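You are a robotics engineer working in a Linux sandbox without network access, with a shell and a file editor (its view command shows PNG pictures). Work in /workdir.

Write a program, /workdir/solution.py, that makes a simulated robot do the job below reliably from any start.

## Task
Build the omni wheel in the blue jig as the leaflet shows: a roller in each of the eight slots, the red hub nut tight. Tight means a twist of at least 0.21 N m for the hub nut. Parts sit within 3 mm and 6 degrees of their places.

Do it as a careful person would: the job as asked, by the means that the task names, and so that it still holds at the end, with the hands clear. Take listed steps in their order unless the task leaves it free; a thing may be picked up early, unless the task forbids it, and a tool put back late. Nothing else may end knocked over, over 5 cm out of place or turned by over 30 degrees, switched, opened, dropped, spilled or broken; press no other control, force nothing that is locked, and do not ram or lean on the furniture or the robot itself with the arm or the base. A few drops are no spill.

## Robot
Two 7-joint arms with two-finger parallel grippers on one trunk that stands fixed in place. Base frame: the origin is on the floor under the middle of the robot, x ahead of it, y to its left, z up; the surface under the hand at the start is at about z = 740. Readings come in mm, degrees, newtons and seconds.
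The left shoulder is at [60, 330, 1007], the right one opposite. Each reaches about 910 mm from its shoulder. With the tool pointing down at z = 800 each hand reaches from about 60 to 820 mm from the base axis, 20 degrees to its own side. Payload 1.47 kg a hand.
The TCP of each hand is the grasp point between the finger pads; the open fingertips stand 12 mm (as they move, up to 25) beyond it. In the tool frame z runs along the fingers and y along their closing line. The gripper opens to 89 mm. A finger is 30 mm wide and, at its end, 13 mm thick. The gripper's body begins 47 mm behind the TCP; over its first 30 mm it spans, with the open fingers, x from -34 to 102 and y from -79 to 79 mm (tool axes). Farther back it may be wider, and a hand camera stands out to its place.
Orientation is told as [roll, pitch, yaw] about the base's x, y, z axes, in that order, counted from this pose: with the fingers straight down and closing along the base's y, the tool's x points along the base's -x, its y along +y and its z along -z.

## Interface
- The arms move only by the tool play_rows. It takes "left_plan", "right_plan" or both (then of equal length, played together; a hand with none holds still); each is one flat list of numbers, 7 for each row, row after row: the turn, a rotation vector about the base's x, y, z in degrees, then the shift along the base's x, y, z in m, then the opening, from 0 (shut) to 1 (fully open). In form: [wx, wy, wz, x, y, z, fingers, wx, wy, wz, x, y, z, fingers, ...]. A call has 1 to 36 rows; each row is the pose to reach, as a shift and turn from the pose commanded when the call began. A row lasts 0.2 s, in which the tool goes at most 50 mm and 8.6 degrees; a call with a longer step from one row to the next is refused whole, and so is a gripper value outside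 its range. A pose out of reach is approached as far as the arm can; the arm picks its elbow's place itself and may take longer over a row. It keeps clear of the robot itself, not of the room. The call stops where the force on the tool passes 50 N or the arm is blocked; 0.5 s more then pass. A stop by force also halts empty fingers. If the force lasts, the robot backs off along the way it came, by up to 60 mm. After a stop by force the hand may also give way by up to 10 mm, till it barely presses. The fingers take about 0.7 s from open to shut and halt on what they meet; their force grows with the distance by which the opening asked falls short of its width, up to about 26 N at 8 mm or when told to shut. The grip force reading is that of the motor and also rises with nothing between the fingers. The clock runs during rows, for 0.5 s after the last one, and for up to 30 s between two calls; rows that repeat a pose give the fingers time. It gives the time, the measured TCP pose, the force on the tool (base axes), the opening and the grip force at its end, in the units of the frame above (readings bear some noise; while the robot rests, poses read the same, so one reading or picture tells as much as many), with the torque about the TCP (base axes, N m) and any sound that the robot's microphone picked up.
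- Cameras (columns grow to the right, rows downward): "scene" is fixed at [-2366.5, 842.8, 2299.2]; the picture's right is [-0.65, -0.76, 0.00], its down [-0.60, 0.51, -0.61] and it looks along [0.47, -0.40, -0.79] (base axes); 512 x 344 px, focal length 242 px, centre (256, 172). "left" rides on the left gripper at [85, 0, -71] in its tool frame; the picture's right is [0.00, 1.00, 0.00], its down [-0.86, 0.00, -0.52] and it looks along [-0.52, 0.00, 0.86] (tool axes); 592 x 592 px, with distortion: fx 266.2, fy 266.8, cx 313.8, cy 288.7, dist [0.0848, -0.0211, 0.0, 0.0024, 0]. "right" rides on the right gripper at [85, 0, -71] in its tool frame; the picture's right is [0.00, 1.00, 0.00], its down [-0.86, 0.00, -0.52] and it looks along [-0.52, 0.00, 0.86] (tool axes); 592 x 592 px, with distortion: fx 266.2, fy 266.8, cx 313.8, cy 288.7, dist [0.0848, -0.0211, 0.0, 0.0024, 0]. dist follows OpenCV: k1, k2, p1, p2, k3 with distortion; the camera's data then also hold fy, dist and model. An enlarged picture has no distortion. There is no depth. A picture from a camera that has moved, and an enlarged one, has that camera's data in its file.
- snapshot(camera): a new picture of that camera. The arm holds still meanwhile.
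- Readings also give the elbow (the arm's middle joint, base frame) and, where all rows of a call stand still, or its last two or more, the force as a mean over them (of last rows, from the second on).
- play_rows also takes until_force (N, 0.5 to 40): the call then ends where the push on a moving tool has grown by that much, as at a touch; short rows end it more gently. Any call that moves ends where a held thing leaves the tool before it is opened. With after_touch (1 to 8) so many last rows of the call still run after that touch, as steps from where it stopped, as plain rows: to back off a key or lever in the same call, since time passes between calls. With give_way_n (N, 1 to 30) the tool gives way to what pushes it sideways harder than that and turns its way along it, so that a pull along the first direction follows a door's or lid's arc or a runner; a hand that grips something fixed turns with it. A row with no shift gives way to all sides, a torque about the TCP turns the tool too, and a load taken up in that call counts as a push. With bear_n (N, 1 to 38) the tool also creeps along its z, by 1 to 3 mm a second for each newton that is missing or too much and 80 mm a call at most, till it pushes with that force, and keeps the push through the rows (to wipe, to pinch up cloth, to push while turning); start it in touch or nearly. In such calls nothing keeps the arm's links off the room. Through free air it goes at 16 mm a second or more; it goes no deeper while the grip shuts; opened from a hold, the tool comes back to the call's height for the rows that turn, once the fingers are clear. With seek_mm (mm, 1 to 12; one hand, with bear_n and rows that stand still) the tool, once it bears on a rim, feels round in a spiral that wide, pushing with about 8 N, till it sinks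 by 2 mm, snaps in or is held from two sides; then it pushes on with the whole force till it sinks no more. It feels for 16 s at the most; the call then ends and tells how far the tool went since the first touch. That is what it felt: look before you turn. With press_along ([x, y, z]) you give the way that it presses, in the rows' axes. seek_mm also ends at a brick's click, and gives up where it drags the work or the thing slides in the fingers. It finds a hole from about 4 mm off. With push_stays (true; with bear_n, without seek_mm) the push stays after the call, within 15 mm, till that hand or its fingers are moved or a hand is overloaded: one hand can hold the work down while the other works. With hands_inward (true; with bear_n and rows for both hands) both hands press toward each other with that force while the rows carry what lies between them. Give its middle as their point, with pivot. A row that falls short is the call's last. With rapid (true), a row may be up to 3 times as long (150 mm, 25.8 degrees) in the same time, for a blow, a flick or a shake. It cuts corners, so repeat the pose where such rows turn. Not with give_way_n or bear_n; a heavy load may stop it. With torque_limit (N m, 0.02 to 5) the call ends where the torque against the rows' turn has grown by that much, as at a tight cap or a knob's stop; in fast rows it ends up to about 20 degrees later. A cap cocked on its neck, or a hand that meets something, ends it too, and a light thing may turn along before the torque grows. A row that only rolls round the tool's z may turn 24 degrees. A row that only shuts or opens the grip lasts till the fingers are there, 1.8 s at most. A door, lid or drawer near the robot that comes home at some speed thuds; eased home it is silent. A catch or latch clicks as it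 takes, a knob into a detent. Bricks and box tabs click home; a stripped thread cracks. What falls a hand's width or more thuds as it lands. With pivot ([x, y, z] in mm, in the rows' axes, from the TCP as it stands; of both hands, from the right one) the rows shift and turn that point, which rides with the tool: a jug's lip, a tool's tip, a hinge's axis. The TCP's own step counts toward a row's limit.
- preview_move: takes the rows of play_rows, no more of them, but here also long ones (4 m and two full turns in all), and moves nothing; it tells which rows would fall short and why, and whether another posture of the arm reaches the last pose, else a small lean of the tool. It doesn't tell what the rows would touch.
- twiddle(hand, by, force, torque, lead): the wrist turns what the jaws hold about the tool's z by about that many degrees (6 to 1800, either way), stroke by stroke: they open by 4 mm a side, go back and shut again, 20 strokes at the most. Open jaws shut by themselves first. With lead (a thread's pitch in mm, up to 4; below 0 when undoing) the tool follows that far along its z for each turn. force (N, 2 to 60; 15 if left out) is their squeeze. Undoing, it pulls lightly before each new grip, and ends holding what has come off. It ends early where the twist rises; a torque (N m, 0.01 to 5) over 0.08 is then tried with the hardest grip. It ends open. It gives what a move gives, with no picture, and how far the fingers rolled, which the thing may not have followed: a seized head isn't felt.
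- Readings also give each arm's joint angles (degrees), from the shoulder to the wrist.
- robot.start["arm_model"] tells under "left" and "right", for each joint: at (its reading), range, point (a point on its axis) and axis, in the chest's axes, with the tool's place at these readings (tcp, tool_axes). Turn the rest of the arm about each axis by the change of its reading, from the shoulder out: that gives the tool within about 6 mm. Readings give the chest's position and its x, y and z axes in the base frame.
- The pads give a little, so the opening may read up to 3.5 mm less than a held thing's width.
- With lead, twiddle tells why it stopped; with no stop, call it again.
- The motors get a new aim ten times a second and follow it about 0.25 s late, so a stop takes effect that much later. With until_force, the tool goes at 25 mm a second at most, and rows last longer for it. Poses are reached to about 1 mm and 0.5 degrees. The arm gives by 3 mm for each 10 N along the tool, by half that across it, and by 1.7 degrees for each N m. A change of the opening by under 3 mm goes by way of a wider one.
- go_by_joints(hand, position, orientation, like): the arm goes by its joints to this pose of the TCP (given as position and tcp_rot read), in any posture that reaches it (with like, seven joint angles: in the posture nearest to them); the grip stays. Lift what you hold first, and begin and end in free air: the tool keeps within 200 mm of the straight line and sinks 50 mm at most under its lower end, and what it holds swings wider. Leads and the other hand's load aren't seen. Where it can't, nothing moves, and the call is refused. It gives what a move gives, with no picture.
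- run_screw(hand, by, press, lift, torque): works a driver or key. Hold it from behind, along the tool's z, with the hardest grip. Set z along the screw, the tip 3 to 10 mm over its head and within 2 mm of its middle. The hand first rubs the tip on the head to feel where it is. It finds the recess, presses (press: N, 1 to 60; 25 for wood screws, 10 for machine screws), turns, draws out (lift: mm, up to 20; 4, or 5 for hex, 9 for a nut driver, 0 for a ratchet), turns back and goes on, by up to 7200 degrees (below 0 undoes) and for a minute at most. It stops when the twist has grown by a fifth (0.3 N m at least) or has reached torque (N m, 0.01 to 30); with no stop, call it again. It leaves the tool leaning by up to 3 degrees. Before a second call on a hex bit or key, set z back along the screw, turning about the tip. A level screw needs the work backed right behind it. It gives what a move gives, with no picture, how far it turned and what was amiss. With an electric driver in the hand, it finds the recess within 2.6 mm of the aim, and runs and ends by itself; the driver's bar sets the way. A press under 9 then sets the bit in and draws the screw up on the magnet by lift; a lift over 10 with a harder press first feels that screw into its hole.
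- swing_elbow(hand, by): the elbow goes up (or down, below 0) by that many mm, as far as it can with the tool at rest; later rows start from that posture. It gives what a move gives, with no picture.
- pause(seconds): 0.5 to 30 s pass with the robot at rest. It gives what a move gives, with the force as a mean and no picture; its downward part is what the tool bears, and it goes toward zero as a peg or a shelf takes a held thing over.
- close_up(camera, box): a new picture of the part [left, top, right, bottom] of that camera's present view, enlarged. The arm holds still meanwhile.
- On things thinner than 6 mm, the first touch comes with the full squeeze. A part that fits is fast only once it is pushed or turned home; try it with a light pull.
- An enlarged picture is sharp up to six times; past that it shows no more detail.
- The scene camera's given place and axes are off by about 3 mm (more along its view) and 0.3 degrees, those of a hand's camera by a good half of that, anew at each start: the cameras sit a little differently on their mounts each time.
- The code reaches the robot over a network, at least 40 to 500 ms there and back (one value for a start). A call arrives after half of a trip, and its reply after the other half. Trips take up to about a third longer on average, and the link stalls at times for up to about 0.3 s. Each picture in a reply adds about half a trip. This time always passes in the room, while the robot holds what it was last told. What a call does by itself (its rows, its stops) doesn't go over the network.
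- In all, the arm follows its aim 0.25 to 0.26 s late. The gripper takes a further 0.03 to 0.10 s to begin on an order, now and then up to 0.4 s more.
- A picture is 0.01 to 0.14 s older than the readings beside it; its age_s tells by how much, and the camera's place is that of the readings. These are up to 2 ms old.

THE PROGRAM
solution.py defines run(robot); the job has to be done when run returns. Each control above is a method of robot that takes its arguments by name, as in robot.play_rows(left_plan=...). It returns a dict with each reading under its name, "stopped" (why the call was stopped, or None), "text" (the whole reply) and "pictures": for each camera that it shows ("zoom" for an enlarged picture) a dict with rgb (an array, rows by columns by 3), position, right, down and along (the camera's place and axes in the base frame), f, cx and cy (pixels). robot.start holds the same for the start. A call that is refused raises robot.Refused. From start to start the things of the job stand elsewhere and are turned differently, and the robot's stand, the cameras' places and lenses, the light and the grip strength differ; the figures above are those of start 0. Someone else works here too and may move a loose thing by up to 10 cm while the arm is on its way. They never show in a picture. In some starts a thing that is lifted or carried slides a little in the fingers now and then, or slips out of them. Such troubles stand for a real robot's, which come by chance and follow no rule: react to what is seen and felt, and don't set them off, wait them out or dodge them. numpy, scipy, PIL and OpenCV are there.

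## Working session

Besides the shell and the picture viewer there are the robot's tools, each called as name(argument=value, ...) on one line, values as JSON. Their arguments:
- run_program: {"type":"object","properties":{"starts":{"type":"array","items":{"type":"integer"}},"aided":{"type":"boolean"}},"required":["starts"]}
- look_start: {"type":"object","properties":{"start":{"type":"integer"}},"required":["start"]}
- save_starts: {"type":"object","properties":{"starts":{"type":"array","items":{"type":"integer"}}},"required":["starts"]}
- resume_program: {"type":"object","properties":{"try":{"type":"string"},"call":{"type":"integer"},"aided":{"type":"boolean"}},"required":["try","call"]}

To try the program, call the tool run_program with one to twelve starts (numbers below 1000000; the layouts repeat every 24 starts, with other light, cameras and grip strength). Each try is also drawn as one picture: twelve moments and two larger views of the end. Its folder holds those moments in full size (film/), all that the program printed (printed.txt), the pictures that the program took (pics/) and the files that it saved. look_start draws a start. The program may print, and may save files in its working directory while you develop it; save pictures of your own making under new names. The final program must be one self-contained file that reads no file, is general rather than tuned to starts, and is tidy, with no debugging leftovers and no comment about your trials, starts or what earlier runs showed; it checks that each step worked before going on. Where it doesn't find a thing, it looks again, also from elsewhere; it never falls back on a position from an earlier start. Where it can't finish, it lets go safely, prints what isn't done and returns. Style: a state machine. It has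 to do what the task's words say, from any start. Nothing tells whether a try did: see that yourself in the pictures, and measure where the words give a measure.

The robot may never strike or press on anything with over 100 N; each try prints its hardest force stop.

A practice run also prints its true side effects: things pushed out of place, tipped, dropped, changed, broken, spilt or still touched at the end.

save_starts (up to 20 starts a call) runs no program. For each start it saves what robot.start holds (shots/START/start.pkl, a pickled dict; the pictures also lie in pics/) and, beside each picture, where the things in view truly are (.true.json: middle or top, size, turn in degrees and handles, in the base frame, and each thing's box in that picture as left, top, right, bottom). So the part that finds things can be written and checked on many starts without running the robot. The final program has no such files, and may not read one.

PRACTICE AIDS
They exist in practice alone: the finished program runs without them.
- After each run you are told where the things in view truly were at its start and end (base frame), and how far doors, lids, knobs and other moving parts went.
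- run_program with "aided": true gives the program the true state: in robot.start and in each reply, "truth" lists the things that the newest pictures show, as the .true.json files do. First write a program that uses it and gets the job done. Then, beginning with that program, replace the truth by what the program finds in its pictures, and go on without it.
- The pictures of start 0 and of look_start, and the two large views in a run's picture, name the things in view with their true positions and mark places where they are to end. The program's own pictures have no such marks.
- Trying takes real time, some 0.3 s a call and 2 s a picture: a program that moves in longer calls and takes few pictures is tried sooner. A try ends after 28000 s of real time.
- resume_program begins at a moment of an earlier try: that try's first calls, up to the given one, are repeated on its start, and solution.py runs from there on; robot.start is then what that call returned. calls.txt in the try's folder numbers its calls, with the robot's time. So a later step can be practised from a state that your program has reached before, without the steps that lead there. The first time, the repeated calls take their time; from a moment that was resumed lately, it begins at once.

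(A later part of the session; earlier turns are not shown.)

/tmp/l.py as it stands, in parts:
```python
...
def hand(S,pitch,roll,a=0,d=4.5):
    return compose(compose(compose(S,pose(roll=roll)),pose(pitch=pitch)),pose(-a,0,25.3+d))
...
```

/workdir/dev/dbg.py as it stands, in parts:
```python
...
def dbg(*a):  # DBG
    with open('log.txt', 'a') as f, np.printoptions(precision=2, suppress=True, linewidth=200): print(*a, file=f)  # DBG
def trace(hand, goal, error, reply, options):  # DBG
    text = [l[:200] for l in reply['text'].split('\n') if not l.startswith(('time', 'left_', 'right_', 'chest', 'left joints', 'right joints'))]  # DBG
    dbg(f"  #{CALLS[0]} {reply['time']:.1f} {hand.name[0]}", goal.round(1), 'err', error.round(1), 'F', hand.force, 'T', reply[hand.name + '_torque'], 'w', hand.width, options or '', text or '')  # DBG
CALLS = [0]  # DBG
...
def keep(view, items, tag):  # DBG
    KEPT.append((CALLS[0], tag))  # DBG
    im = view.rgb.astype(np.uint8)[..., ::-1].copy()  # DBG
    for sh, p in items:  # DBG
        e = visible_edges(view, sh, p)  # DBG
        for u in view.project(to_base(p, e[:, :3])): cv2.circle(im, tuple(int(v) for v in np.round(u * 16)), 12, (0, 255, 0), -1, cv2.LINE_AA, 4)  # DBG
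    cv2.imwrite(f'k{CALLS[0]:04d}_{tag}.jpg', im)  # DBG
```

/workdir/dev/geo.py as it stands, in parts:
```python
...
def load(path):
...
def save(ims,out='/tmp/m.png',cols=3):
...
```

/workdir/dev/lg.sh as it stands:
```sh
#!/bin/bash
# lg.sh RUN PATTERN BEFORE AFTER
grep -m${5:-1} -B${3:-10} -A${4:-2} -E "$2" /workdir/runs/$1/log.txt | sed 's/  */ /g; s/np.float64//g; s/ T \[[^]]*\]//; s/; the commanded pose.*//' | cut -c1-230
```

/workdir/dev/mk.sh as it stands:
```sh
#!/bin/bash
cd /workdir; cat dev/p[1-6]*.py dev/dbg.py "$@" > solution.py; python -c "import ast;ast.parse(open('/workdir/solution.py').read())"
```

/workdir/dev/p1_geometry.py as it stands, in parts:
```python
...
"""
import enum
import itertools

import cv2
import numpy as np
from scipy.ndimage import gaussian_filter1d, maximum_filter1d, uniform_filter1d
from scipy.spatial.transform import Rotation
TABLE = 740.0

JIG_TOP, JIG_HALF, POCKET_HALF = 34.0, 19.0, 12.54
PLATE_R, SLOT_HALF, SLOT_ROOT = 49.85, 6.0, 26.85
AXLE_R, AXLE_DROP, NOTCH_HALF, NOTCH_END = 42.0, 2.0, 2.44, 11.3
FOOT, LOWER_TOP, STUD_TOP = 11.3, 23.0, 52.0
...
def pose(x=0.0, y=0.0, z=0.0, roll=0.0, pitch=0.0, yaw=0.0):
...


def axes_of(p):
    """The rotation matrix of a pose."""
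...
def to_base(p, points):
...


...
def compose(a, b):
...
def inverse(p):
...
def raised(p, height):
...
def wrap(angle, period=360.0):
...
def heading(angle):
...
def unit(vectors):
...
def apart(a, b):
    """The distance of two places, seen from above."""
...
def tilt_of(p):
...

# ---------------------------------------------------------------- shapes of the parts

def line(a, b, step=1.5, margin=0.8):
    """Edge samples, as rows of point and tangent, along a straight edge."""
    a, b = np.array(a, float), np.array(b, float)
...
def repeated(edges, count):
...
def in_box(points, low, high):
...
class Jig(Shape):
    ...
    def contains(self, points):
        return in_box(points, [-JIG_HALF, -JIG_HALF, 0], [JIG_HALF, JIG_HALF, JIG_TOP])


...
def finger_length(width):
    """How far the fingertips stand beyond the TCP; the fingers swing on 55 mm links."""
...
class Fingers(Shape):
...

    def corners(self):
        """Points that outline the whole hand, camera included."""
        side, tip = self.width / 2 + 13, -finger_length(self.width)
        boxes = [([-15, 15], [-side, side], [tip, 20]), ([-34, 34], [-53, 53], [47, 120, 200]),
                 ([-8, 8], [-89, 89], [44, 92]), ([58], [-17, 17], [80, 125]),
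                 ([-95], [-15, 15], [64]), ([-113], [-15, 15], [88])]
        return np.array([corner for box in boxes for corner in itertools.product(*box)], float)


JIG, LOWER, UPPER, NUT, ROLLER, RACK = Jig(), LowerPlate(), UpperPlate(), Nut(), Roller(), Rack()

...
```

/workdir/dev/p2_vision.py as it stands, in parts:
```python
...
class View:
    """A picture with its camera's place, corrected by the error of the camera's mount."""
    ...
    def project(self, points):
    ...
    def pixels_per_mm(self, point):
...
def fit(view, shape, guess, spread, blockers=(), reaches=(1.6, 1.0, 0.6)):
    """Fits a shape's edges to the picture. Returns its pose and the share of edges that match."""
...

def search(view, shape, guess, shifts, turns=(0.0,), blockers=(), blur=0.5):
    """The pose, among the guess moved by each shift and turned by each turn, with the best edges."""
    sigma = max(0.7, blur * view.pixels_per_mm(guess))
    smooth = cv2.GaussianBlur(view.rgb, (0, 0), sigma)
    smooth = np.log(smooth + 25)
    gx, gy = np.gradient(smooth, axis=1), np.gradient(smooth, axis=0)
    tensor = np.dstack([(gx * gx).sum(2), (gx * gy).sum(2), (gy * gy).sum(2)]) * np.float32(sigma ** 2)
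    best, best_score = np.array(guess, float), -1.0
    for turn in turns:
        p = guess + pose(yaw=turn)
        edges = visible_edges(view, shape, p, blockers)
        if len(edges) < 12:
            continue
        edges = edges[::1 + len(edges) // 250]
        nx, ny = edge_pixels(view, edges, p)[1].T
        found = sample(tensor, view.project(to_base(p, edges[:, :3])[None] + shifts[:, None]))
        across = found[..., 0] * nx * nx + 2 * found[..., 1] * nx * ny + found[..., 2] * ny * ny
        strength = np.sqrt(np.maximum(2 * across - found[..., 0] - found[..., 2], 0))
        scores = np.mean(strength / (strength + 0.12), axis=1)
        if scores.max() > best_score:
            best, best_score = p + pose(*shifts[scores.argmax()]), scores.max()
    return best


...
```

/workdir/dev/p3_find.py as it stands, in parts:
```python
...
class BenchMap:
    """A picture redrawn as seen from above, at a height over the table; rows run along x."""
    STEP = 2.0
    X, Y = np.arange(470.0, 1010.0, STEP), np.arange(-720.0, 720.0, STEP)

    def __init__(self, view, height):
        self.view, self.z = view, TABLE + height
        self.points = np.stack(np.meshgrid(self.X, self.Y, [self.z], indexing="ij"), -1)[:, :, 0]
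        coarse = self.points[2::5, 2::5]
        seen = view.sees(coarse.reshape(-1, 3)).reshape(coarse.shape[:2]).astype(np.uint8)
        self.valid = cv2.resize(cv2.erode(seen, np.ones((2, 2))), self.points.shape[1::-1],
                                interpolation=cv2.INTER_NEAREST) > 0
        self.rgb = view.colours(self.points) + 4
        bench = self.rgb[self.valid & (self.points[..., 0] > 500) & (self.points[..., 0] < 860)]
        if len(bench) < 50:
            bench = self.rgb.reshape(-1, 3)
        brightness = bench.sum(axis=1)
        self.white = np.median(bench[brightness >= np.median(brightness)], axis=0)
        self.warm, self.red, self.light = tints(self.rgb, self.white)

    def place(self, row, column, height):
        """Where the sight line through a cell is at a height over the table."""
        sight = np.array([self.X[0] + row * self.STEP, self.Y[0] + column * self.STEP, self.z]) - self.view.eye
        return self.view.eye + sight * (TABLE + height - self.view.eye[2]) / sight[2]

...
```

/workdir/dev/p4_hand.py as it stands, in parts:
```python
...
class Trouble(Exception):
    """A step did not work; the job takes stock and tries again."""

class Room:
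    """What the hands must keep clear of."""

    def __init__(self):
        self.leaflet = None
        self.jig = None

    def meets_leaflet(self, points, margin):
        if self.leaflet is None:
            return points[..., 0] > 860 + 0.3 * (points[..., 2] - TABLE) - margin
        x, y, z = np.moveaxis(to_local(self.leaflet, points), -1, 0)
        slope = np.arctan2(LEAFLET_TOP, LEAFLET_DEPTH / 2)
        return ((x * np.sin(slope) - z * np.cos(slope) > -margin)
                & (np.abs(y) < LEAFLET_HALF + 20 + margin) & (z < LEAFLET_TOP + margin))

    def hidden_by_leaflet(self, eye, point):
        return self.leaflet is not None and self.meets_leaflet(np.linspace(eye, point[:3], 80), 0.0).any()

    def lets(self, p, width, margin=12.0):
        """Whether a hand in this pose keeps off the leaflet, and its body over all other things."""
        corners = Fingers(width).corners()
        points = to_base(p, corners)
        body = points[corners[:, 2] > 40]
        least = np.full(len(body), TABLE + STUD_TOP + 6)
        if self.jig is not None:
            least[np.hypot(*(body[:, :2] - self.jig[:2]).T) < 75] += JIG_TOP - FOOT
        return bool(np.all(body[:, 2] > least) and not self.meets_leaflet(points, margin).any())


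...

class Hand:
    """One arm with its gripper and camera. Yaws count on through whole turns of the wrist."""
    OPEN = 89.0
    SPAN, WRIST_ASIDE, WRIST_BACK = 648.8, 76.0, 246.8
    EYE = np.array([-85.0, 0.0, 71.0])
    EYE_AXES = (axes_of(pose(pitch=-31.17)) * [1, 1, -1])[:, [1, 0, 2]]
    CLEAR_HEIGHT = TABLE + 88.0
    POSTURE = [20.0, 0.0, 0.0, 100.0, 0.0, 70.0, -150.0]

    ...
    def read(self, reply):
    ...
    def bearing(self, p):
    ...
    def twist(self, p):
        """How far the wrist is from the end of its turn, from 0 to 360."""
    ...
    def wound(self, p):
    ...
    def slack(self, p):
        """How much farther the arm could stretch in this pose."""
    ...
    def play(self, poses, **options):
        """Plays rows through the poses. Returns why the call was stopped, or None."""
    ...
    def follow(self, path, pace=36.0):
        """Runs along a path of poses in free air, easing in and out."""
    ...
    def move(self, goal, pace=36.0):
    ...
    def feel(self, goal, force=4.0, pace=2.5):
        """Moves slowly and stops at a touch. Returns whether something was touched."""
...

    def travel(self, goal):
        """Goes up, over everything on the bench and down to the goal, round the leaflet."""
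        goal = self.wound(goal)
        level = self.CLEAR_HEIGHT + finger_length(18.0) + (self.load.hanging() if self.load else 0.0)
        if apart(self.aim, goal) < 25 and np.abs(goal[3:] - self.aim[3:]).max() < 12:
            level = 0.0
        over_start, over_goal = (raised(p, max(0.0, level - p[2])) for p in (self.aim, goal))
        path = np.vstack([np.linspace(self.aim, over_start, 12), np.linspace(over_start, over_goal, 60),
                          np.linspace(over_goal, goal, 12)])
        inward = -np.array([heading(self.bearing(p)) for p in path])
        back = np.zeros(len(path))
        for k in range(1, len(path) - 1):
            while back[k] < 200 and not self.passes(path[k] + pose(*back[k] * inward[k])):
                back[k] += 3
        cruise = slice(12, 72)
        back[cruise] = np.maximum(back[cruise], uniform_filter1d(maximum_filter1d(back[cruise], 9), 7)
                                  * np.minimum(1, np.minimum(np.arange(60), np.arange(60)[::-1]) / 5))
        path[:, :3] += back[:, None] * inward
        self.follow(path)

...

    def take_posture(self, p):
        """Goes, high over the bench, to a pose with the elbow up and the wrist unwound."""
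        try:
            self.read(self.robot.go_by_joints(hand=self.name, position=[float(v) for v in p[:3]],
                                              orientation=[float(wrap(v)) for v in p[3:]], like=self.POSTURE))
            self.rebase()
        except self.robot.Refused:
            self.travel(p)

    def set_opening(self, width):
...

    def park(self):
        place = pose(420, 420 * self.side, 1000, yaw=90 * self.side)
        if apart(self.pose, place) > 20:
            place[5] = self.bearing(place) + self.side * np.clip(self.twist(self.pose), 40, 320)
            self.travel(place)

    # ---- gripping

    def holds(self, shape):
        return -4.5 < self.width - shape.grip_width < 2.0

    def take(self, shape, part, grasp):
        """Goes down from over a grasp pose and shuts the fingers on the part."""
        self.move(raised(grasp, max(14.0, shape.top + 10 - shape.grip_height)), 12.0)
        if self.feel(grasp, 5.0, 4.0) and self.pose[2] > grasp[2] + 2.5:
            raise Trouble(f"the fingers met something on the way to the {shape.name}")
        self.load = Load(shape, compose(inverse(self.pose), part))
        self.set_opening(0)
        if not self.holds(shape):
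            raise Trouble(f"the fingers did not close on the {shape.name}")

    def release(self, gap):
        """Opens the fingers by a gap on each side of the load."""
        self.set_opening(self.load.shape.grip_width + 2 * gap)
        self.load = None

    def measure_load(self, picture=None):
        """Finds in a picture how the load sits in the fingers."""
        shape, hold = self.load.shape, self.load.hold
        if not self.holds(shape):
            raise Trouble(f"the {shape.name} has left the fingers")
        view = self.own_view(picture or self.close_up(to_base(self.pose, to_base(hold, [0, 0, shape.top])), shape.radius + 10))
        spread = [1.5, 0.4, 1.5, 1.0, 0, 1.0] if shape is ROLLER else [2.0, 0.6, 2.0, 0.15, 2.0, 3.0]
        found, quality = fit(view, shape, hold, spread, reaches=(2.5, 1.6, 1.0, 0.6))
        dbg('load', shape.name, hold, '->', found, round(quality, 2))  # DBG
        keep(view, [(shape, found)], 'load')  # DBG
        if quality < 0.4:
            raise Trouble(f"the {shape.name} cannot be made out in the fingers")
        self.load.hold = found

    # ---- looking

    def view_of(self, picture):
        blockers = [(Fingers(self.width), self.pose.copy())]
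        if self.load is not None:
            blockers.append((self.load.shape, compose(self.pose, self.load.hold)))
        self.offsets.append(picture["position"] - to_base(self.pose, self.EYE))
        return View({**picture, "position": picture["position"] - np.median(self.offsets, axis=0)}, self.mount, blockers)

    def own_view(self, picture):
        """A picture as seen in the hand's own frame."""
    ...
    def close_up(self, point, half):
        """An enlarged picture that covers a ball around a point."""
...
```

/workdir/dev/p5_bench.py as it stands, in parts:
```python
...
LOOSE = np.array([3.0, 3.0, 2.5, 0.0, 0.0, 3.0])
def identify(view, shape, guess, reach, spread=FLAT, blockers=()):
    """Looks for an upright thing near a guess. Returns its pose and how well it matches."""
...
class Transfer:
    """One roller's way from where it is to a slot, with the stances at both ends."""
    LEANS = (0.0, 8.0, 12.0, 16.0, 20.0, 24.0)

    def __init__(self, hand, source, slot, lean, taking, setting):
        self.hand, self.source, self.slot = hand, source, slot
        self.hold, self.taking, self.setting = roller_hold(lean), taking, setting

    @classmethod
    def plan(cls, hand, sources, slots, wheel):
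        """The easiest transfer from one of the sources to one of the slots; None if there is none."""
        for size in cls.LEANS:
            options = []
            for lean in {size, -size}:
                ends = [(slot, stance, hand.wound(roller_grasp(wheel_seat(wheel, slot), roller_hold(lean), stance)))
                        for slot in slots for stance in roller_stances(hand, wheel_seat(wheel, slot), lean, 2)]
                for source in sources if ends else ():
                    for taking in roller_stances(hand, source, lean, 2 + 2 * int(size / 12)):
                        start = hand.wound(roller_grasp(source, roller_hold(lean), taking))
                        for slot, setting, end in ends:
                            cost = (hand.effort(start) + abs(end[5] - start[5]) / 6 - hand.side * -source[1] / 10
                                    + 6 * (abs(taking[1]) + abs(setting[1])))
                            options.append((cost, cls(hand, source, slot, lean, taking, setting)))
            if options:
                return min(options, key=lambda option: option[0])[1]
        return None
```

View /tmp/m.png

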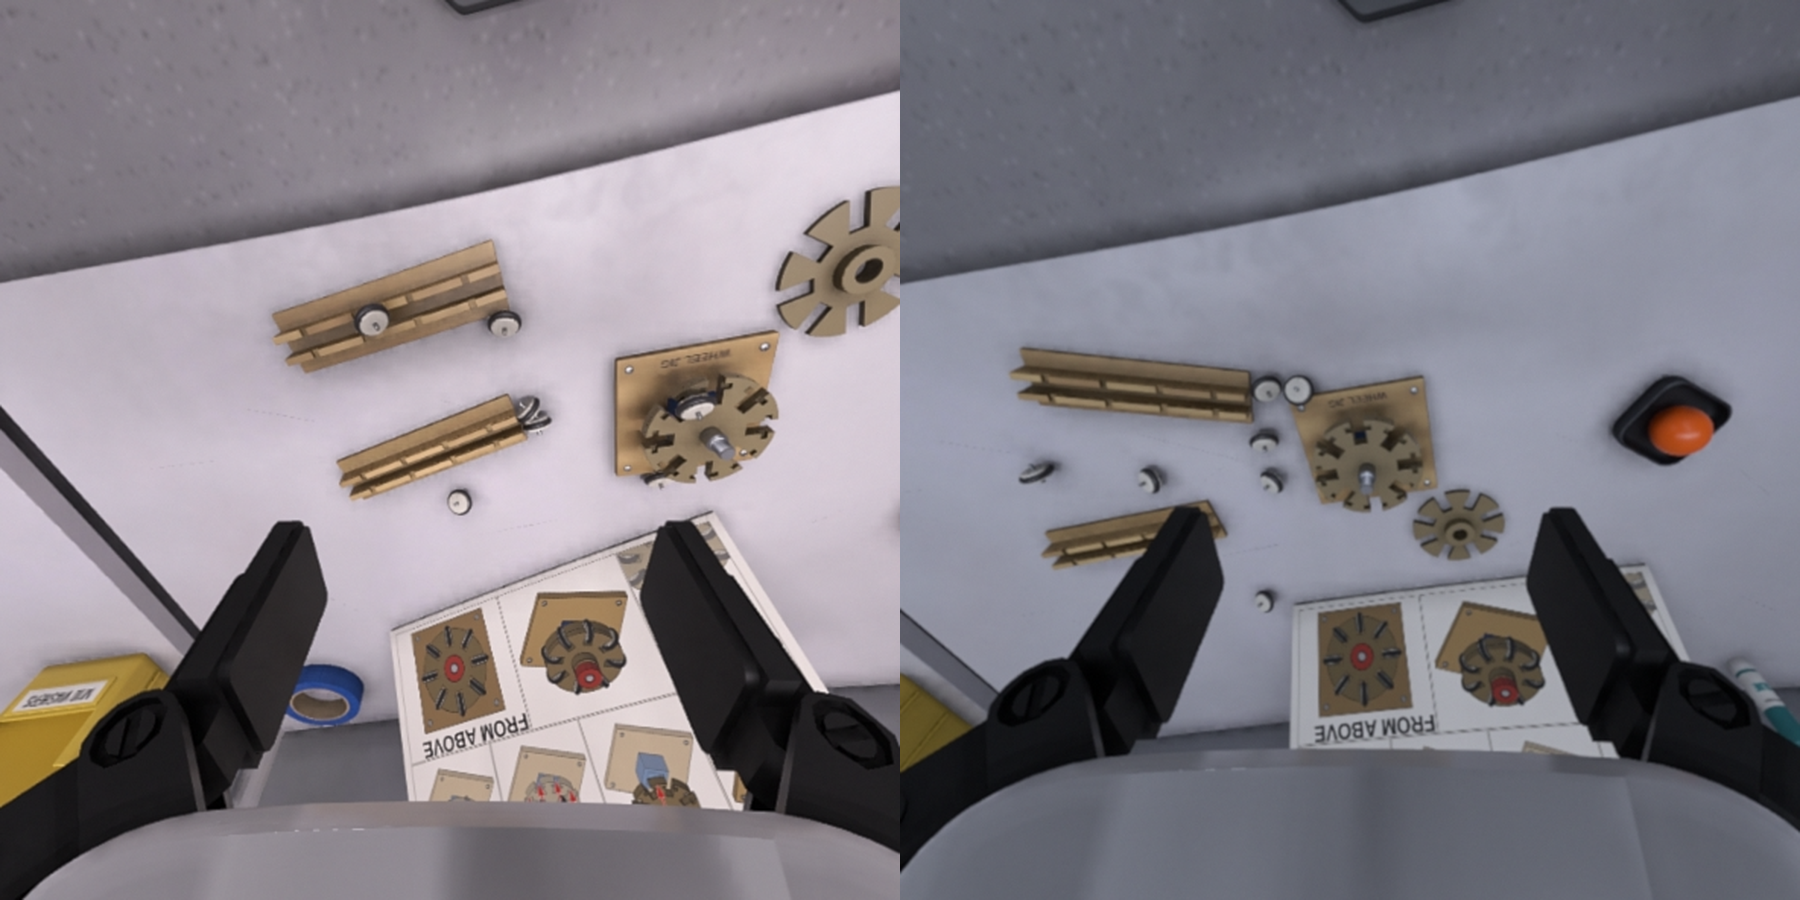

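```bash
cd /workdir; cat > /tmp/b.py <<'EOF'
exec(open('/workdir/dev/t.py').read())
import glob
class Board(Shape):
    def __init__(s,h,t): s.h,s.t=h,t
    def edges(s,eye): return repeated([line([s.h,-s.h,s.t],[s.h,s.h,s.t],3.0),line([s.h,-s.h,0],[s.h,s.h,0],3.0),line([s.h,s.h,0],[s.h,s.h,s.t],1.0)],4)
    def contains(s,p): return in_box(p,[-s.h,-s.h,0],[s.h,s.h,s.t])
for s,y in ((5,-50),(3,-150),(4,0),(2,0)):
    f=sorted(glob.glob(f'runs/014_start{s}/pics/*_zoom.png'))[0]
    v=View(load(f))
    j,q=identify(v,JIG,pose(680,y,740),10,LOOSE)
    res=[]
    for h in (52,53,54,55,56,57,58,60):
        for t in (4,5,6,7,8,10):
            res.append((round(fit(v,Board(h,t),j,[.05,.05,.05,0,0,.1],[(JIG,j)],(0.8,))[1],2),h,t))
    print(j,q,sorted(res)[::-1][:4])
EOF
python /tmp/b.py
```

```text
[679.25 -52.43 740.24  -0.    -0.    -0.02] 1.0 [(0.17, 60, 6), (0.15, 60, 4), (0.09, 55, 8), (0.09, 53, 4)]
[ 679.9  -151.34  742.04   -0.     -0.     -0.02] 1.0 [(0.16, 56, 10), (0.16, 55, 8), (0.13, 54, 8), (0.12, 55, 10)]
[677.91   0.56 738.78   0.    -0.     0.22] 1.0 [(0.47, 60, 4), (0.31, 60, 6), (0.24, 60, 8), (0.2, 60, 5)]
[680.58  -1.8  739.46   0.    -0.    -0.03] 1.0 [(0.51, 60, 4), (0.32, 60, 6), (0.26, 60, 8), (0.21, 60, 5)]
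```

```bash
cd /workdir; cat >> /tmp/b.py <<'EOF'
print()
for f in ('runs/014_start5/pics/071_right.png','runs/014_start5/pics/078_right.png'):
    v=View(load(f),pose(-0.4,0,-3,-.16,-.06,0))
    res=[]
    for h in (58,59,60,61,62):
        for t in (3,4,5,6,8):
            p,q=fit(v,Board(h,t),pose(680.4,-50.5,740),[2,2,.05,0,0,.1],[(LOWER,pose(680.4,-50.5,763,0,0,0))],(2.5,1.5,0.8,))
            res.append((round(q,2),h,t,p[:2].round(1).tolist()))
    print(sorted(res)[::-1][:4])
EOF
python /tmp/b.py | tail -2
```

```text
[(0.64, 62, 6, [679.2, -50.0]), (0.63, 62, 8, [679.8, -49.7]), (0.47, 62, 5, [678.9, -50.4]), (0.44, 62, 3, [678.2, -51.2])]
[(0.77, 62, 8, [680.7, -48.8]), (0.73, 60, 6, [678.8, -51.0]), (0.72, 61, 6, [680.5, -50.0]), (0.71, 61, 8, [679.7, -50.1])]
```

```bash
cd /workdir; cat > /tmp/b.py <<'EOF'
exec(open('/workdir/dev/t.py').read())
import glob
v=View(load('runs/014_start5/pics/071_right.png'),pose(-0.4,0,-3,-.16,-.06,0))
# corners of the board's near edge, as seen at 640 px
def ray(v,uv,z):
    g=np.stack(np.meshgrid(np.arange(590,780,.25),np.arange(-140,40,.25),[z],indexing='ij'),-1).reshape(-1,3)
    return g[np.linalg.norm(v.project(g)-uv,axis=1).argmin()]
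print(v.eye)
for z in (740,744,746,748):
    print(z,[ray(v,np.array(uv)*592/640-.5,z) for uv in ((255,241),(435,241),(268,255),(419,255))])
c=v.rgb[200:260,225:300].astype(np.uint8)
f=sorted(glob.glob(f'runs/014_start4/pics/*_zoom.png'))[0]
save(np.hstack([cv2.resize(c,(740,592),interpolation=cv2.INTER_CUBIC),load(f)['rgb']]))
EOF
python /tmp/b.py
```

```text
[679.42  76.38 943.36]
740 [array([617.5,  10. , 740. ]), array([745.75,   9.5 , 740.  ]), array([625.25,  -0.5 , 740.  ]), array([736.25,  -0.75, 740.  ])]
744 [array([618.75,  11.25, 744.  ]), array([744.5 ,  10.75, 744.  ]), array([626.25,   1.  , 744.  ]), array([735.  ,   0.75, 744.  ])]
746 [array([619.25,  12.  , 746.  ]), array([743.75,  11.5 , 746.  ]), array([626.75,   1.75, 746.  ]), array([734.5,   1.5, 746. ])]
748 [array([619.75,  12.5 , 748.  ]), array([743.25,  12.  , 748.  ]), array([627.25,   2.5 , 748.  ]), array([734.  ,   2.25, 748.  ])]
```

View /tmp/m.png

```text
read_image /tmp/m.png failed: ret.returncode=1, ret.stderr=b'convert: the picture is 9x263736 pixels; each side may be at most 4096\n'
```

```bash
cd /workdir; cp -r dev /tmp/dev_014; python - <<'EOF'
import re
def sub(f, a, b, n=1):
    s = open(f).read(); assert s.count(a) >= 1, (f, a); open(f, 'w').write(s.replace(a, b) if n == 0 else s.replace(a, b, n))
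g = 'dev/p1_geometry.py'
sub(g, "import enum\nimport itertools\n", "import enum\nimport functools\nimport itertools\n")
sub(g, "import gaussian_filter1d, maximum_filter1d, uniform_filter1d", "import gaussian_filter1d, maximum_filter, maximum_filter1d, uniform_filter1d")
sub(g, "JIG_TOP, JIG_HALF, POCKET_HALF = 34.0, 19.0, 12.54\n", "JIG_TOP, JIG_HALF, POCKET_HALF, BOARD_TOP, BOARD_HALF = 34.0, 19.0, 12.54, 8.0, 62.0\n")
sub(g, """        return in_box(points, [-JIG_HALF, -JIG_HALF, 0], [JIG_HALF, JIG_HALF, JIG_TOP])
""", """        return (in_box(points, [-JIG_HALF, -JIG_HALF, 0], [JIG_HALF, JIG_HALF, JIG_TOP])
                | in_box(points, [-BOARD_HALF, -BOARD_HALF, 0], [BOARD_HALF, BOARD_HALF, BOARD_TOP]))
""")
sub(g, """

# ---------------------------------------------------------------- shapes of the parts
""", """

def turned(p, yaws):
    return [p + pose(yaw=yaw) for yaw in yaws]


def tipped_to(direction):
    \"\"\"The least rotation that brings the vertical into a direction.\"\"\"
    turn = np.cross([0, 0, 1], direction)
    return Rotation.from_rotvec(unit(turn) * np.arctan2(np.linalg.norm(turn), direction[2])).as_matrix()


def lattice(*spans):
    return np.array(list(itertools.product(*spans)), float)


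# ---------------------------------------------------------------- shapes of the parts
""")
s = open(g).read()
a = s.index("    def corners(self):"); b = s.index("JIG, LOWER, UPPER")
s = s[:a].rstrip() + '''


@functools.cache
def finger_points(width):
    """Points that fill both fingers at an opening, in the hand's frame."""
    tip, across = -finger_length(width), np.linspace(-15, 15, 11)
    one = np.vstack([lattice(across, width / 2 + np.linspace(0, 13, 5), tip + np.arange(0, 40, 6)),
                     lattice(across[::2], width / 2 + np.array([22, 29, 36]), [tip + 36])])
    return np.vstack([one, one * [1, -1, 1]])


BODY_POINTS = np.vstack([lattice(np.linspace(-34, 34, 5), np.linspace(-53, 53, 7), [47]),
                         lattice([-34, 34], [-53, 53], [120, 200]), lattice([-8, 8], [-89, -70, 70, 89], [44, 92]),
                         lattice([58], [-17, 17], [80, 125]), lattice([-55, -75, -95], [-15, 15], [64]),
                         lattice([-113], [-15, 15], [88])])

''' + s[b:]
open(g, 'w').write(s)

v = 'dev/p2_vision.py'
sub(v, '''def search(view, shape, guess, shifts, turns=(0.0,), blockers=(), blur=0.5):
    """The pose, among the guess moved by each shift and turned by each turn, with the best edges."""
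    sigma = max(0.7, blur * view.pixels_per_mm(guess))
''', '''def search(view, shape, guesses, shifts, blockers=(), blur=0.5):
    """The pose, among all guesses moved by all shifts, with the best edges."""
    sigma = max(0.7, blur * view.pixels_per_mm(guesses[0]))
''')
sub(v, '''    best, best_score = np.array(guess, float), -1.0
    for turn in turns:
        p = guess + pose(yaw=turn)
''', '''    best, best_score = guesses[0], -1.0
    for p in guesses:
''')

f = 'dev/p3_find.py'
sub(f, '''    def place(self, row, column, height):''', '''    @classmethod
    def cells(cls, points):
        """The rows and columns under points."""
        steps = np.rint((np.asarray(points)[..., :2] - [cls.X[0], cls.Y[0]]) / cls.STEP).astype(int)
        return np.clip(steps[..., 0], 0, len(cls.X) - 1), np.clip(steps[..., 1], 0, len(cls.Y) - 1)

    @classmethod
    def window(cls, centre, half):
        """The rows and columns round a place."""
        (top, bottom), (left, right) = cls.cells([centre[:2] - half, centre[:2] + half])
        return slice(top, bottom + 1), slice(left, right + 1)

    def place(self, row, column, height):''')
sub(f, '''np.arange(-720.0, 720.0, STEP)

''', '''np.arange(-720.0, 720.0, STEP)
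    GRID = np.stack(np.meshgrid(X, Y, [0.0], indexing="ij"), -1)[:, :, 0]

''')
sub(f, '''np.stack(np.meshgrid(self.X, self.Y, [self.z], indexing="ij"), -1)[:, :, 0]''', '''self.GRID + [0, 0, self.z]''')

h = 'dev/p4_hand.py'
s = open(h).read()
a = s.index("class Room:"); b = s.index("    def meets_leaflet")
s = s[:a] + '''class Room:
    """What the hands must keep clear of: the leaflet, and the tops of the things on the bench."""
    UNKNOWN_TOP = TABLE + 50.0

    def __init__(self):
        self.leaflet = None
        self.tops = self.padded_tops = np.full(BenchMap.GRID.shape[:2], TABLE + JIG_TOP + STUD_TOP - FOOT)

    def set_tops(self, tops):
        self.tops, self.padded_tops = tops, maximum_filter(tops, 11)

    def highest(self, centre, radius):
        window = BenchMap.window(centre, radius)
        near = np.linalg.norm(BenchMap.GRID[window][..., :2] - centre[:2], axis=-1) <= radius
        return self.tops[window][near].max(initial=self.UNKNOWN_TOP)

''' + s[b:]
a = s.index("    def lets(self"); b = s.index("class Hand:")
s = s[:a] + '''    def near_leaflet(self, p, width, margin):
        tips = lattice([-15, 15], [-width / 2 - 13, width / 2 + 13], [-finger_length(width)])
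        return self.meets_leaflet(to_base(p, np.vstack([tips, BODY_POINTS])), margin).any()

    def lets(self, p, width):
        """Whether a hand in this pose keeps off the leaflet, and its body over all other things."""
        body = to_base(p, BODY_POINTS)
        return np.all(body[:, 2] > self.padded_tops[BenchMap.cells(body)] + 4) and not self.near_leaflet(p, width, 12.0)

    def intrusion(self, p, width):
        """How deep the fingers would reach into the table or into things; below 0 if they are clear."""
        points = to_base(p, finger_points(width))
        return np.max(self.tops[BenchMap.cells(points)] - points[:, 2])


class Load:
    """A part in the fingers, which grip it at a width; hold is its pose in the hand's frame."""

    def __init__(self, shape, hold, width):
        self.shape, self.hold, self.width = shape, hold, width

    def bottom(self, hand_pose):
        part = compose(hand_pose, self.hold)
        return part[2] - self.shape.radius * (1.0 if self.shape is ROLLER else np.sin(np.radians(tilt_of(part))))

    def level_pitch(self):
        """The pitch of the hand at which the load stands upright."""
        if self.shape is not ROLLER:
            x, _, z = axes_of(self.hold)[:, 2]
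            return -np.degrees(np.arctan2(x, z))
        x, y, z = axes_of(self.hold)[:, 1]
        return 0.0 if abs(y) > 0.8 else wrap(np.degrees(np.arctan2(z, x)), 180.0)


''' + s[b:]
a = s.index("    def travel(self"); b = s.index("    def take_posture")
s = s[:a] + '''    def seek(self, force):
        """Bears down on a rim and feels round it for the hole."""
        self.play(np.array([self.aim] * 3), bear_n=force, seek_mm=3.0, press_along=[0.0, 0.0, -1.0])

    def lift_needed(self, p):
        """How far the hand must rise from a pose to pass over what is below; a load is carried low."""
        tips = to_base(p, finger_points(18.0))
        if self.load is None:
            return self.CLEAR_HEIGHT - tips[:, 2].min()
        part = compose(p, self.load.hold)
        return 7.0 + max(self.room.highest(to_base(p, [0, 0, -25]), 28.0) - tips[:, 2].min(),
                         self.room.highest(part, self.load.shape.radius + 6) - self.load.bottom(p))

    def travel(self, goal):
        """Goes up, over everything on the bench and down to the goal, round the leaflet."""
        goal = self.wound(goal)
        if apart(self.aim, goal) < 12 and np.abs(goal[3:] - self.aim[3:]).max() < 12:
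            return self.follow(np.array([self.aim, goal]))
        way = np.linspace(self.aim, goal, 60)
        way[:, 2] += [max(0.0, self.lift_needed(p)) for p in way]
        inward = -np.array([heading(self.bearing(p)) for p in way])
        back = np.zeros(len(way))
        for k in range(1, len(way) - 1):
            while back[k] < 200 and not self.passes(way[k] + pose(*back[k] * inward[k])):
                back[k] += 3
        ramp = np.minimum(1, np.minimum(np.arange(60), np.arange(60)[::-1]) / 5)
        way[:, :3] += np.maximum(back, uniform_filter1d(maximum_filter1d(back, 9), 7) * ramp)[:, None] * inward
        heights = way[:, 2] + [max(0.0, self.lift_needed(p)) for p in way]
        distances = np.linalg.norm(way[:, None, :2] - way[None, :, :2], axis=-1)
        way[:, 2] = np.max(heights - 0.7 * np.maximum(distances - 10, 0), axis=1)
        self.follow(np.vstack([self.aim, way, goal]), 30.0 if self.load else 36.0)

    def passes(self, p):
        return self.slack(p) > 4 and not self.room.near_leaflet(p, max(self.width, self.opening), 8.0)

''' + s[b:]
a = s.index("    def park(self"); b = s.index("    # ---- looking")
s = s[:a] + '''    def park(self):
        """Goes aside, where the arm also returns to its usual posture if it has drifted from it."""
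        place = pose(*(self.shoulder + 520 * heading(40.0 * self.side))[:2], 1000.0)
        place[5] = self.bearing(place) + self.side * np.clip(self.twist(self.pose), 40, 320)
        if apart(self.pose, place) > 20:
            self.travel(place)
        if self.contorted():
            self.take_posture(place)

    def contorted(self):
        return np.abs(self.reply[self.name + "_joint angles"][:5:2]).max() > 120

    # ---- gripping

    def holds(self):
        return self.load is not None and -5.5 < self.width - self.load.width < 2.5

    def take(self, load, grasp, height):
        """Goes down to a grasp pose, slowly from a height, and shuts the fingers on a part."""
        part = compose(grasp, load.hold)
        self.move(raised(grasp, height), 12.0)
        if self.feel(grasp, 5.0, 4.0) and self.pose[2] > grasp[2] + 2.5:
            raise Trouble(f"the fingers met something on the way to the {load.shape.name}")
        self.load, load.hold = load, compose(inverse(self.pose), part)
        self.set_opening(0)
        if not self.holds():
            raise Trouble(f"the fingers did not close on the {load.shape.name}")

    def release(self, gap):
        """Opens the fingers by a gap on each side of the load."""
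        self.set_opening(self.load.width + 2 * gap)
        self.load = None

    def measure_load(self, picture=None):
        """Finds in a picture how the load sits in the fingers, where it may have slid."""
        shape, hold = self.load.shape, self.load.hold
        if not self.holds():
            raise Trouble(f"the {shape.name} has left the fingers")
        top = to_base(compose(self.pose, hold), [0, 0, shape.top])
        view = self.own_view(picture or self.close_up(top, shape.radius + 12))
        spread = [1.5, 0.4, 1.5, 1.0, 2.0, 1.0] if shape is ROLLER else [2.0, 0.6, 2.0, 2.0, 2.0, 2.0]
        found, quality = fit(view, shape, hold, spread, reaches=(2.5, 1.6, 1.0, 0.6))
        if quality < 0.75:
            tips = pose(z=-finger_length(self.load.width) + 5)
            swung = [compose(compose(tips, pose(pitch=angle)), hold - tips) for angle in np.arange(-18.0, 19.0, 3.0)]
            slides = lattice(np.arange(-10, 10.1, 1.0), [0], np.arange(-26 if shape is LOWER else -12, 6.1, 1.0))
            slid = fit(view, shape, search(view, shape, swung, slides, blur=0.7), spread)
            dbg('slid?', round(quality, 2), slid)  # DBG
            found, quality = max((found, quality), slid, key=lambda f: f[1])
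        dbg('load', shape.name, hold, '->', found, round(quality, 2))  # DBG
        keep(view, [(shape, found)], 'load')  # DBG
        if quality < 0.4:
            raise Trouble(f"the {shape.name} cannot be made out in the fingers")
        self.load.hold = found

''' + s[b:]
open(h, 'w').write(s)
sub('dev/dbg.py', "'w', hand.width,", "'w', hand.width, 'J', [int(v) for v in reply[hand.name + '_joint angles'][:6]],")
sub('dev/lg.sh', "s/; the commanded pose.*//'", "s/; the commanded pose.*//; s/ J \\[[^]]*\\]//'")
EOF
```

```text
(no output)
```

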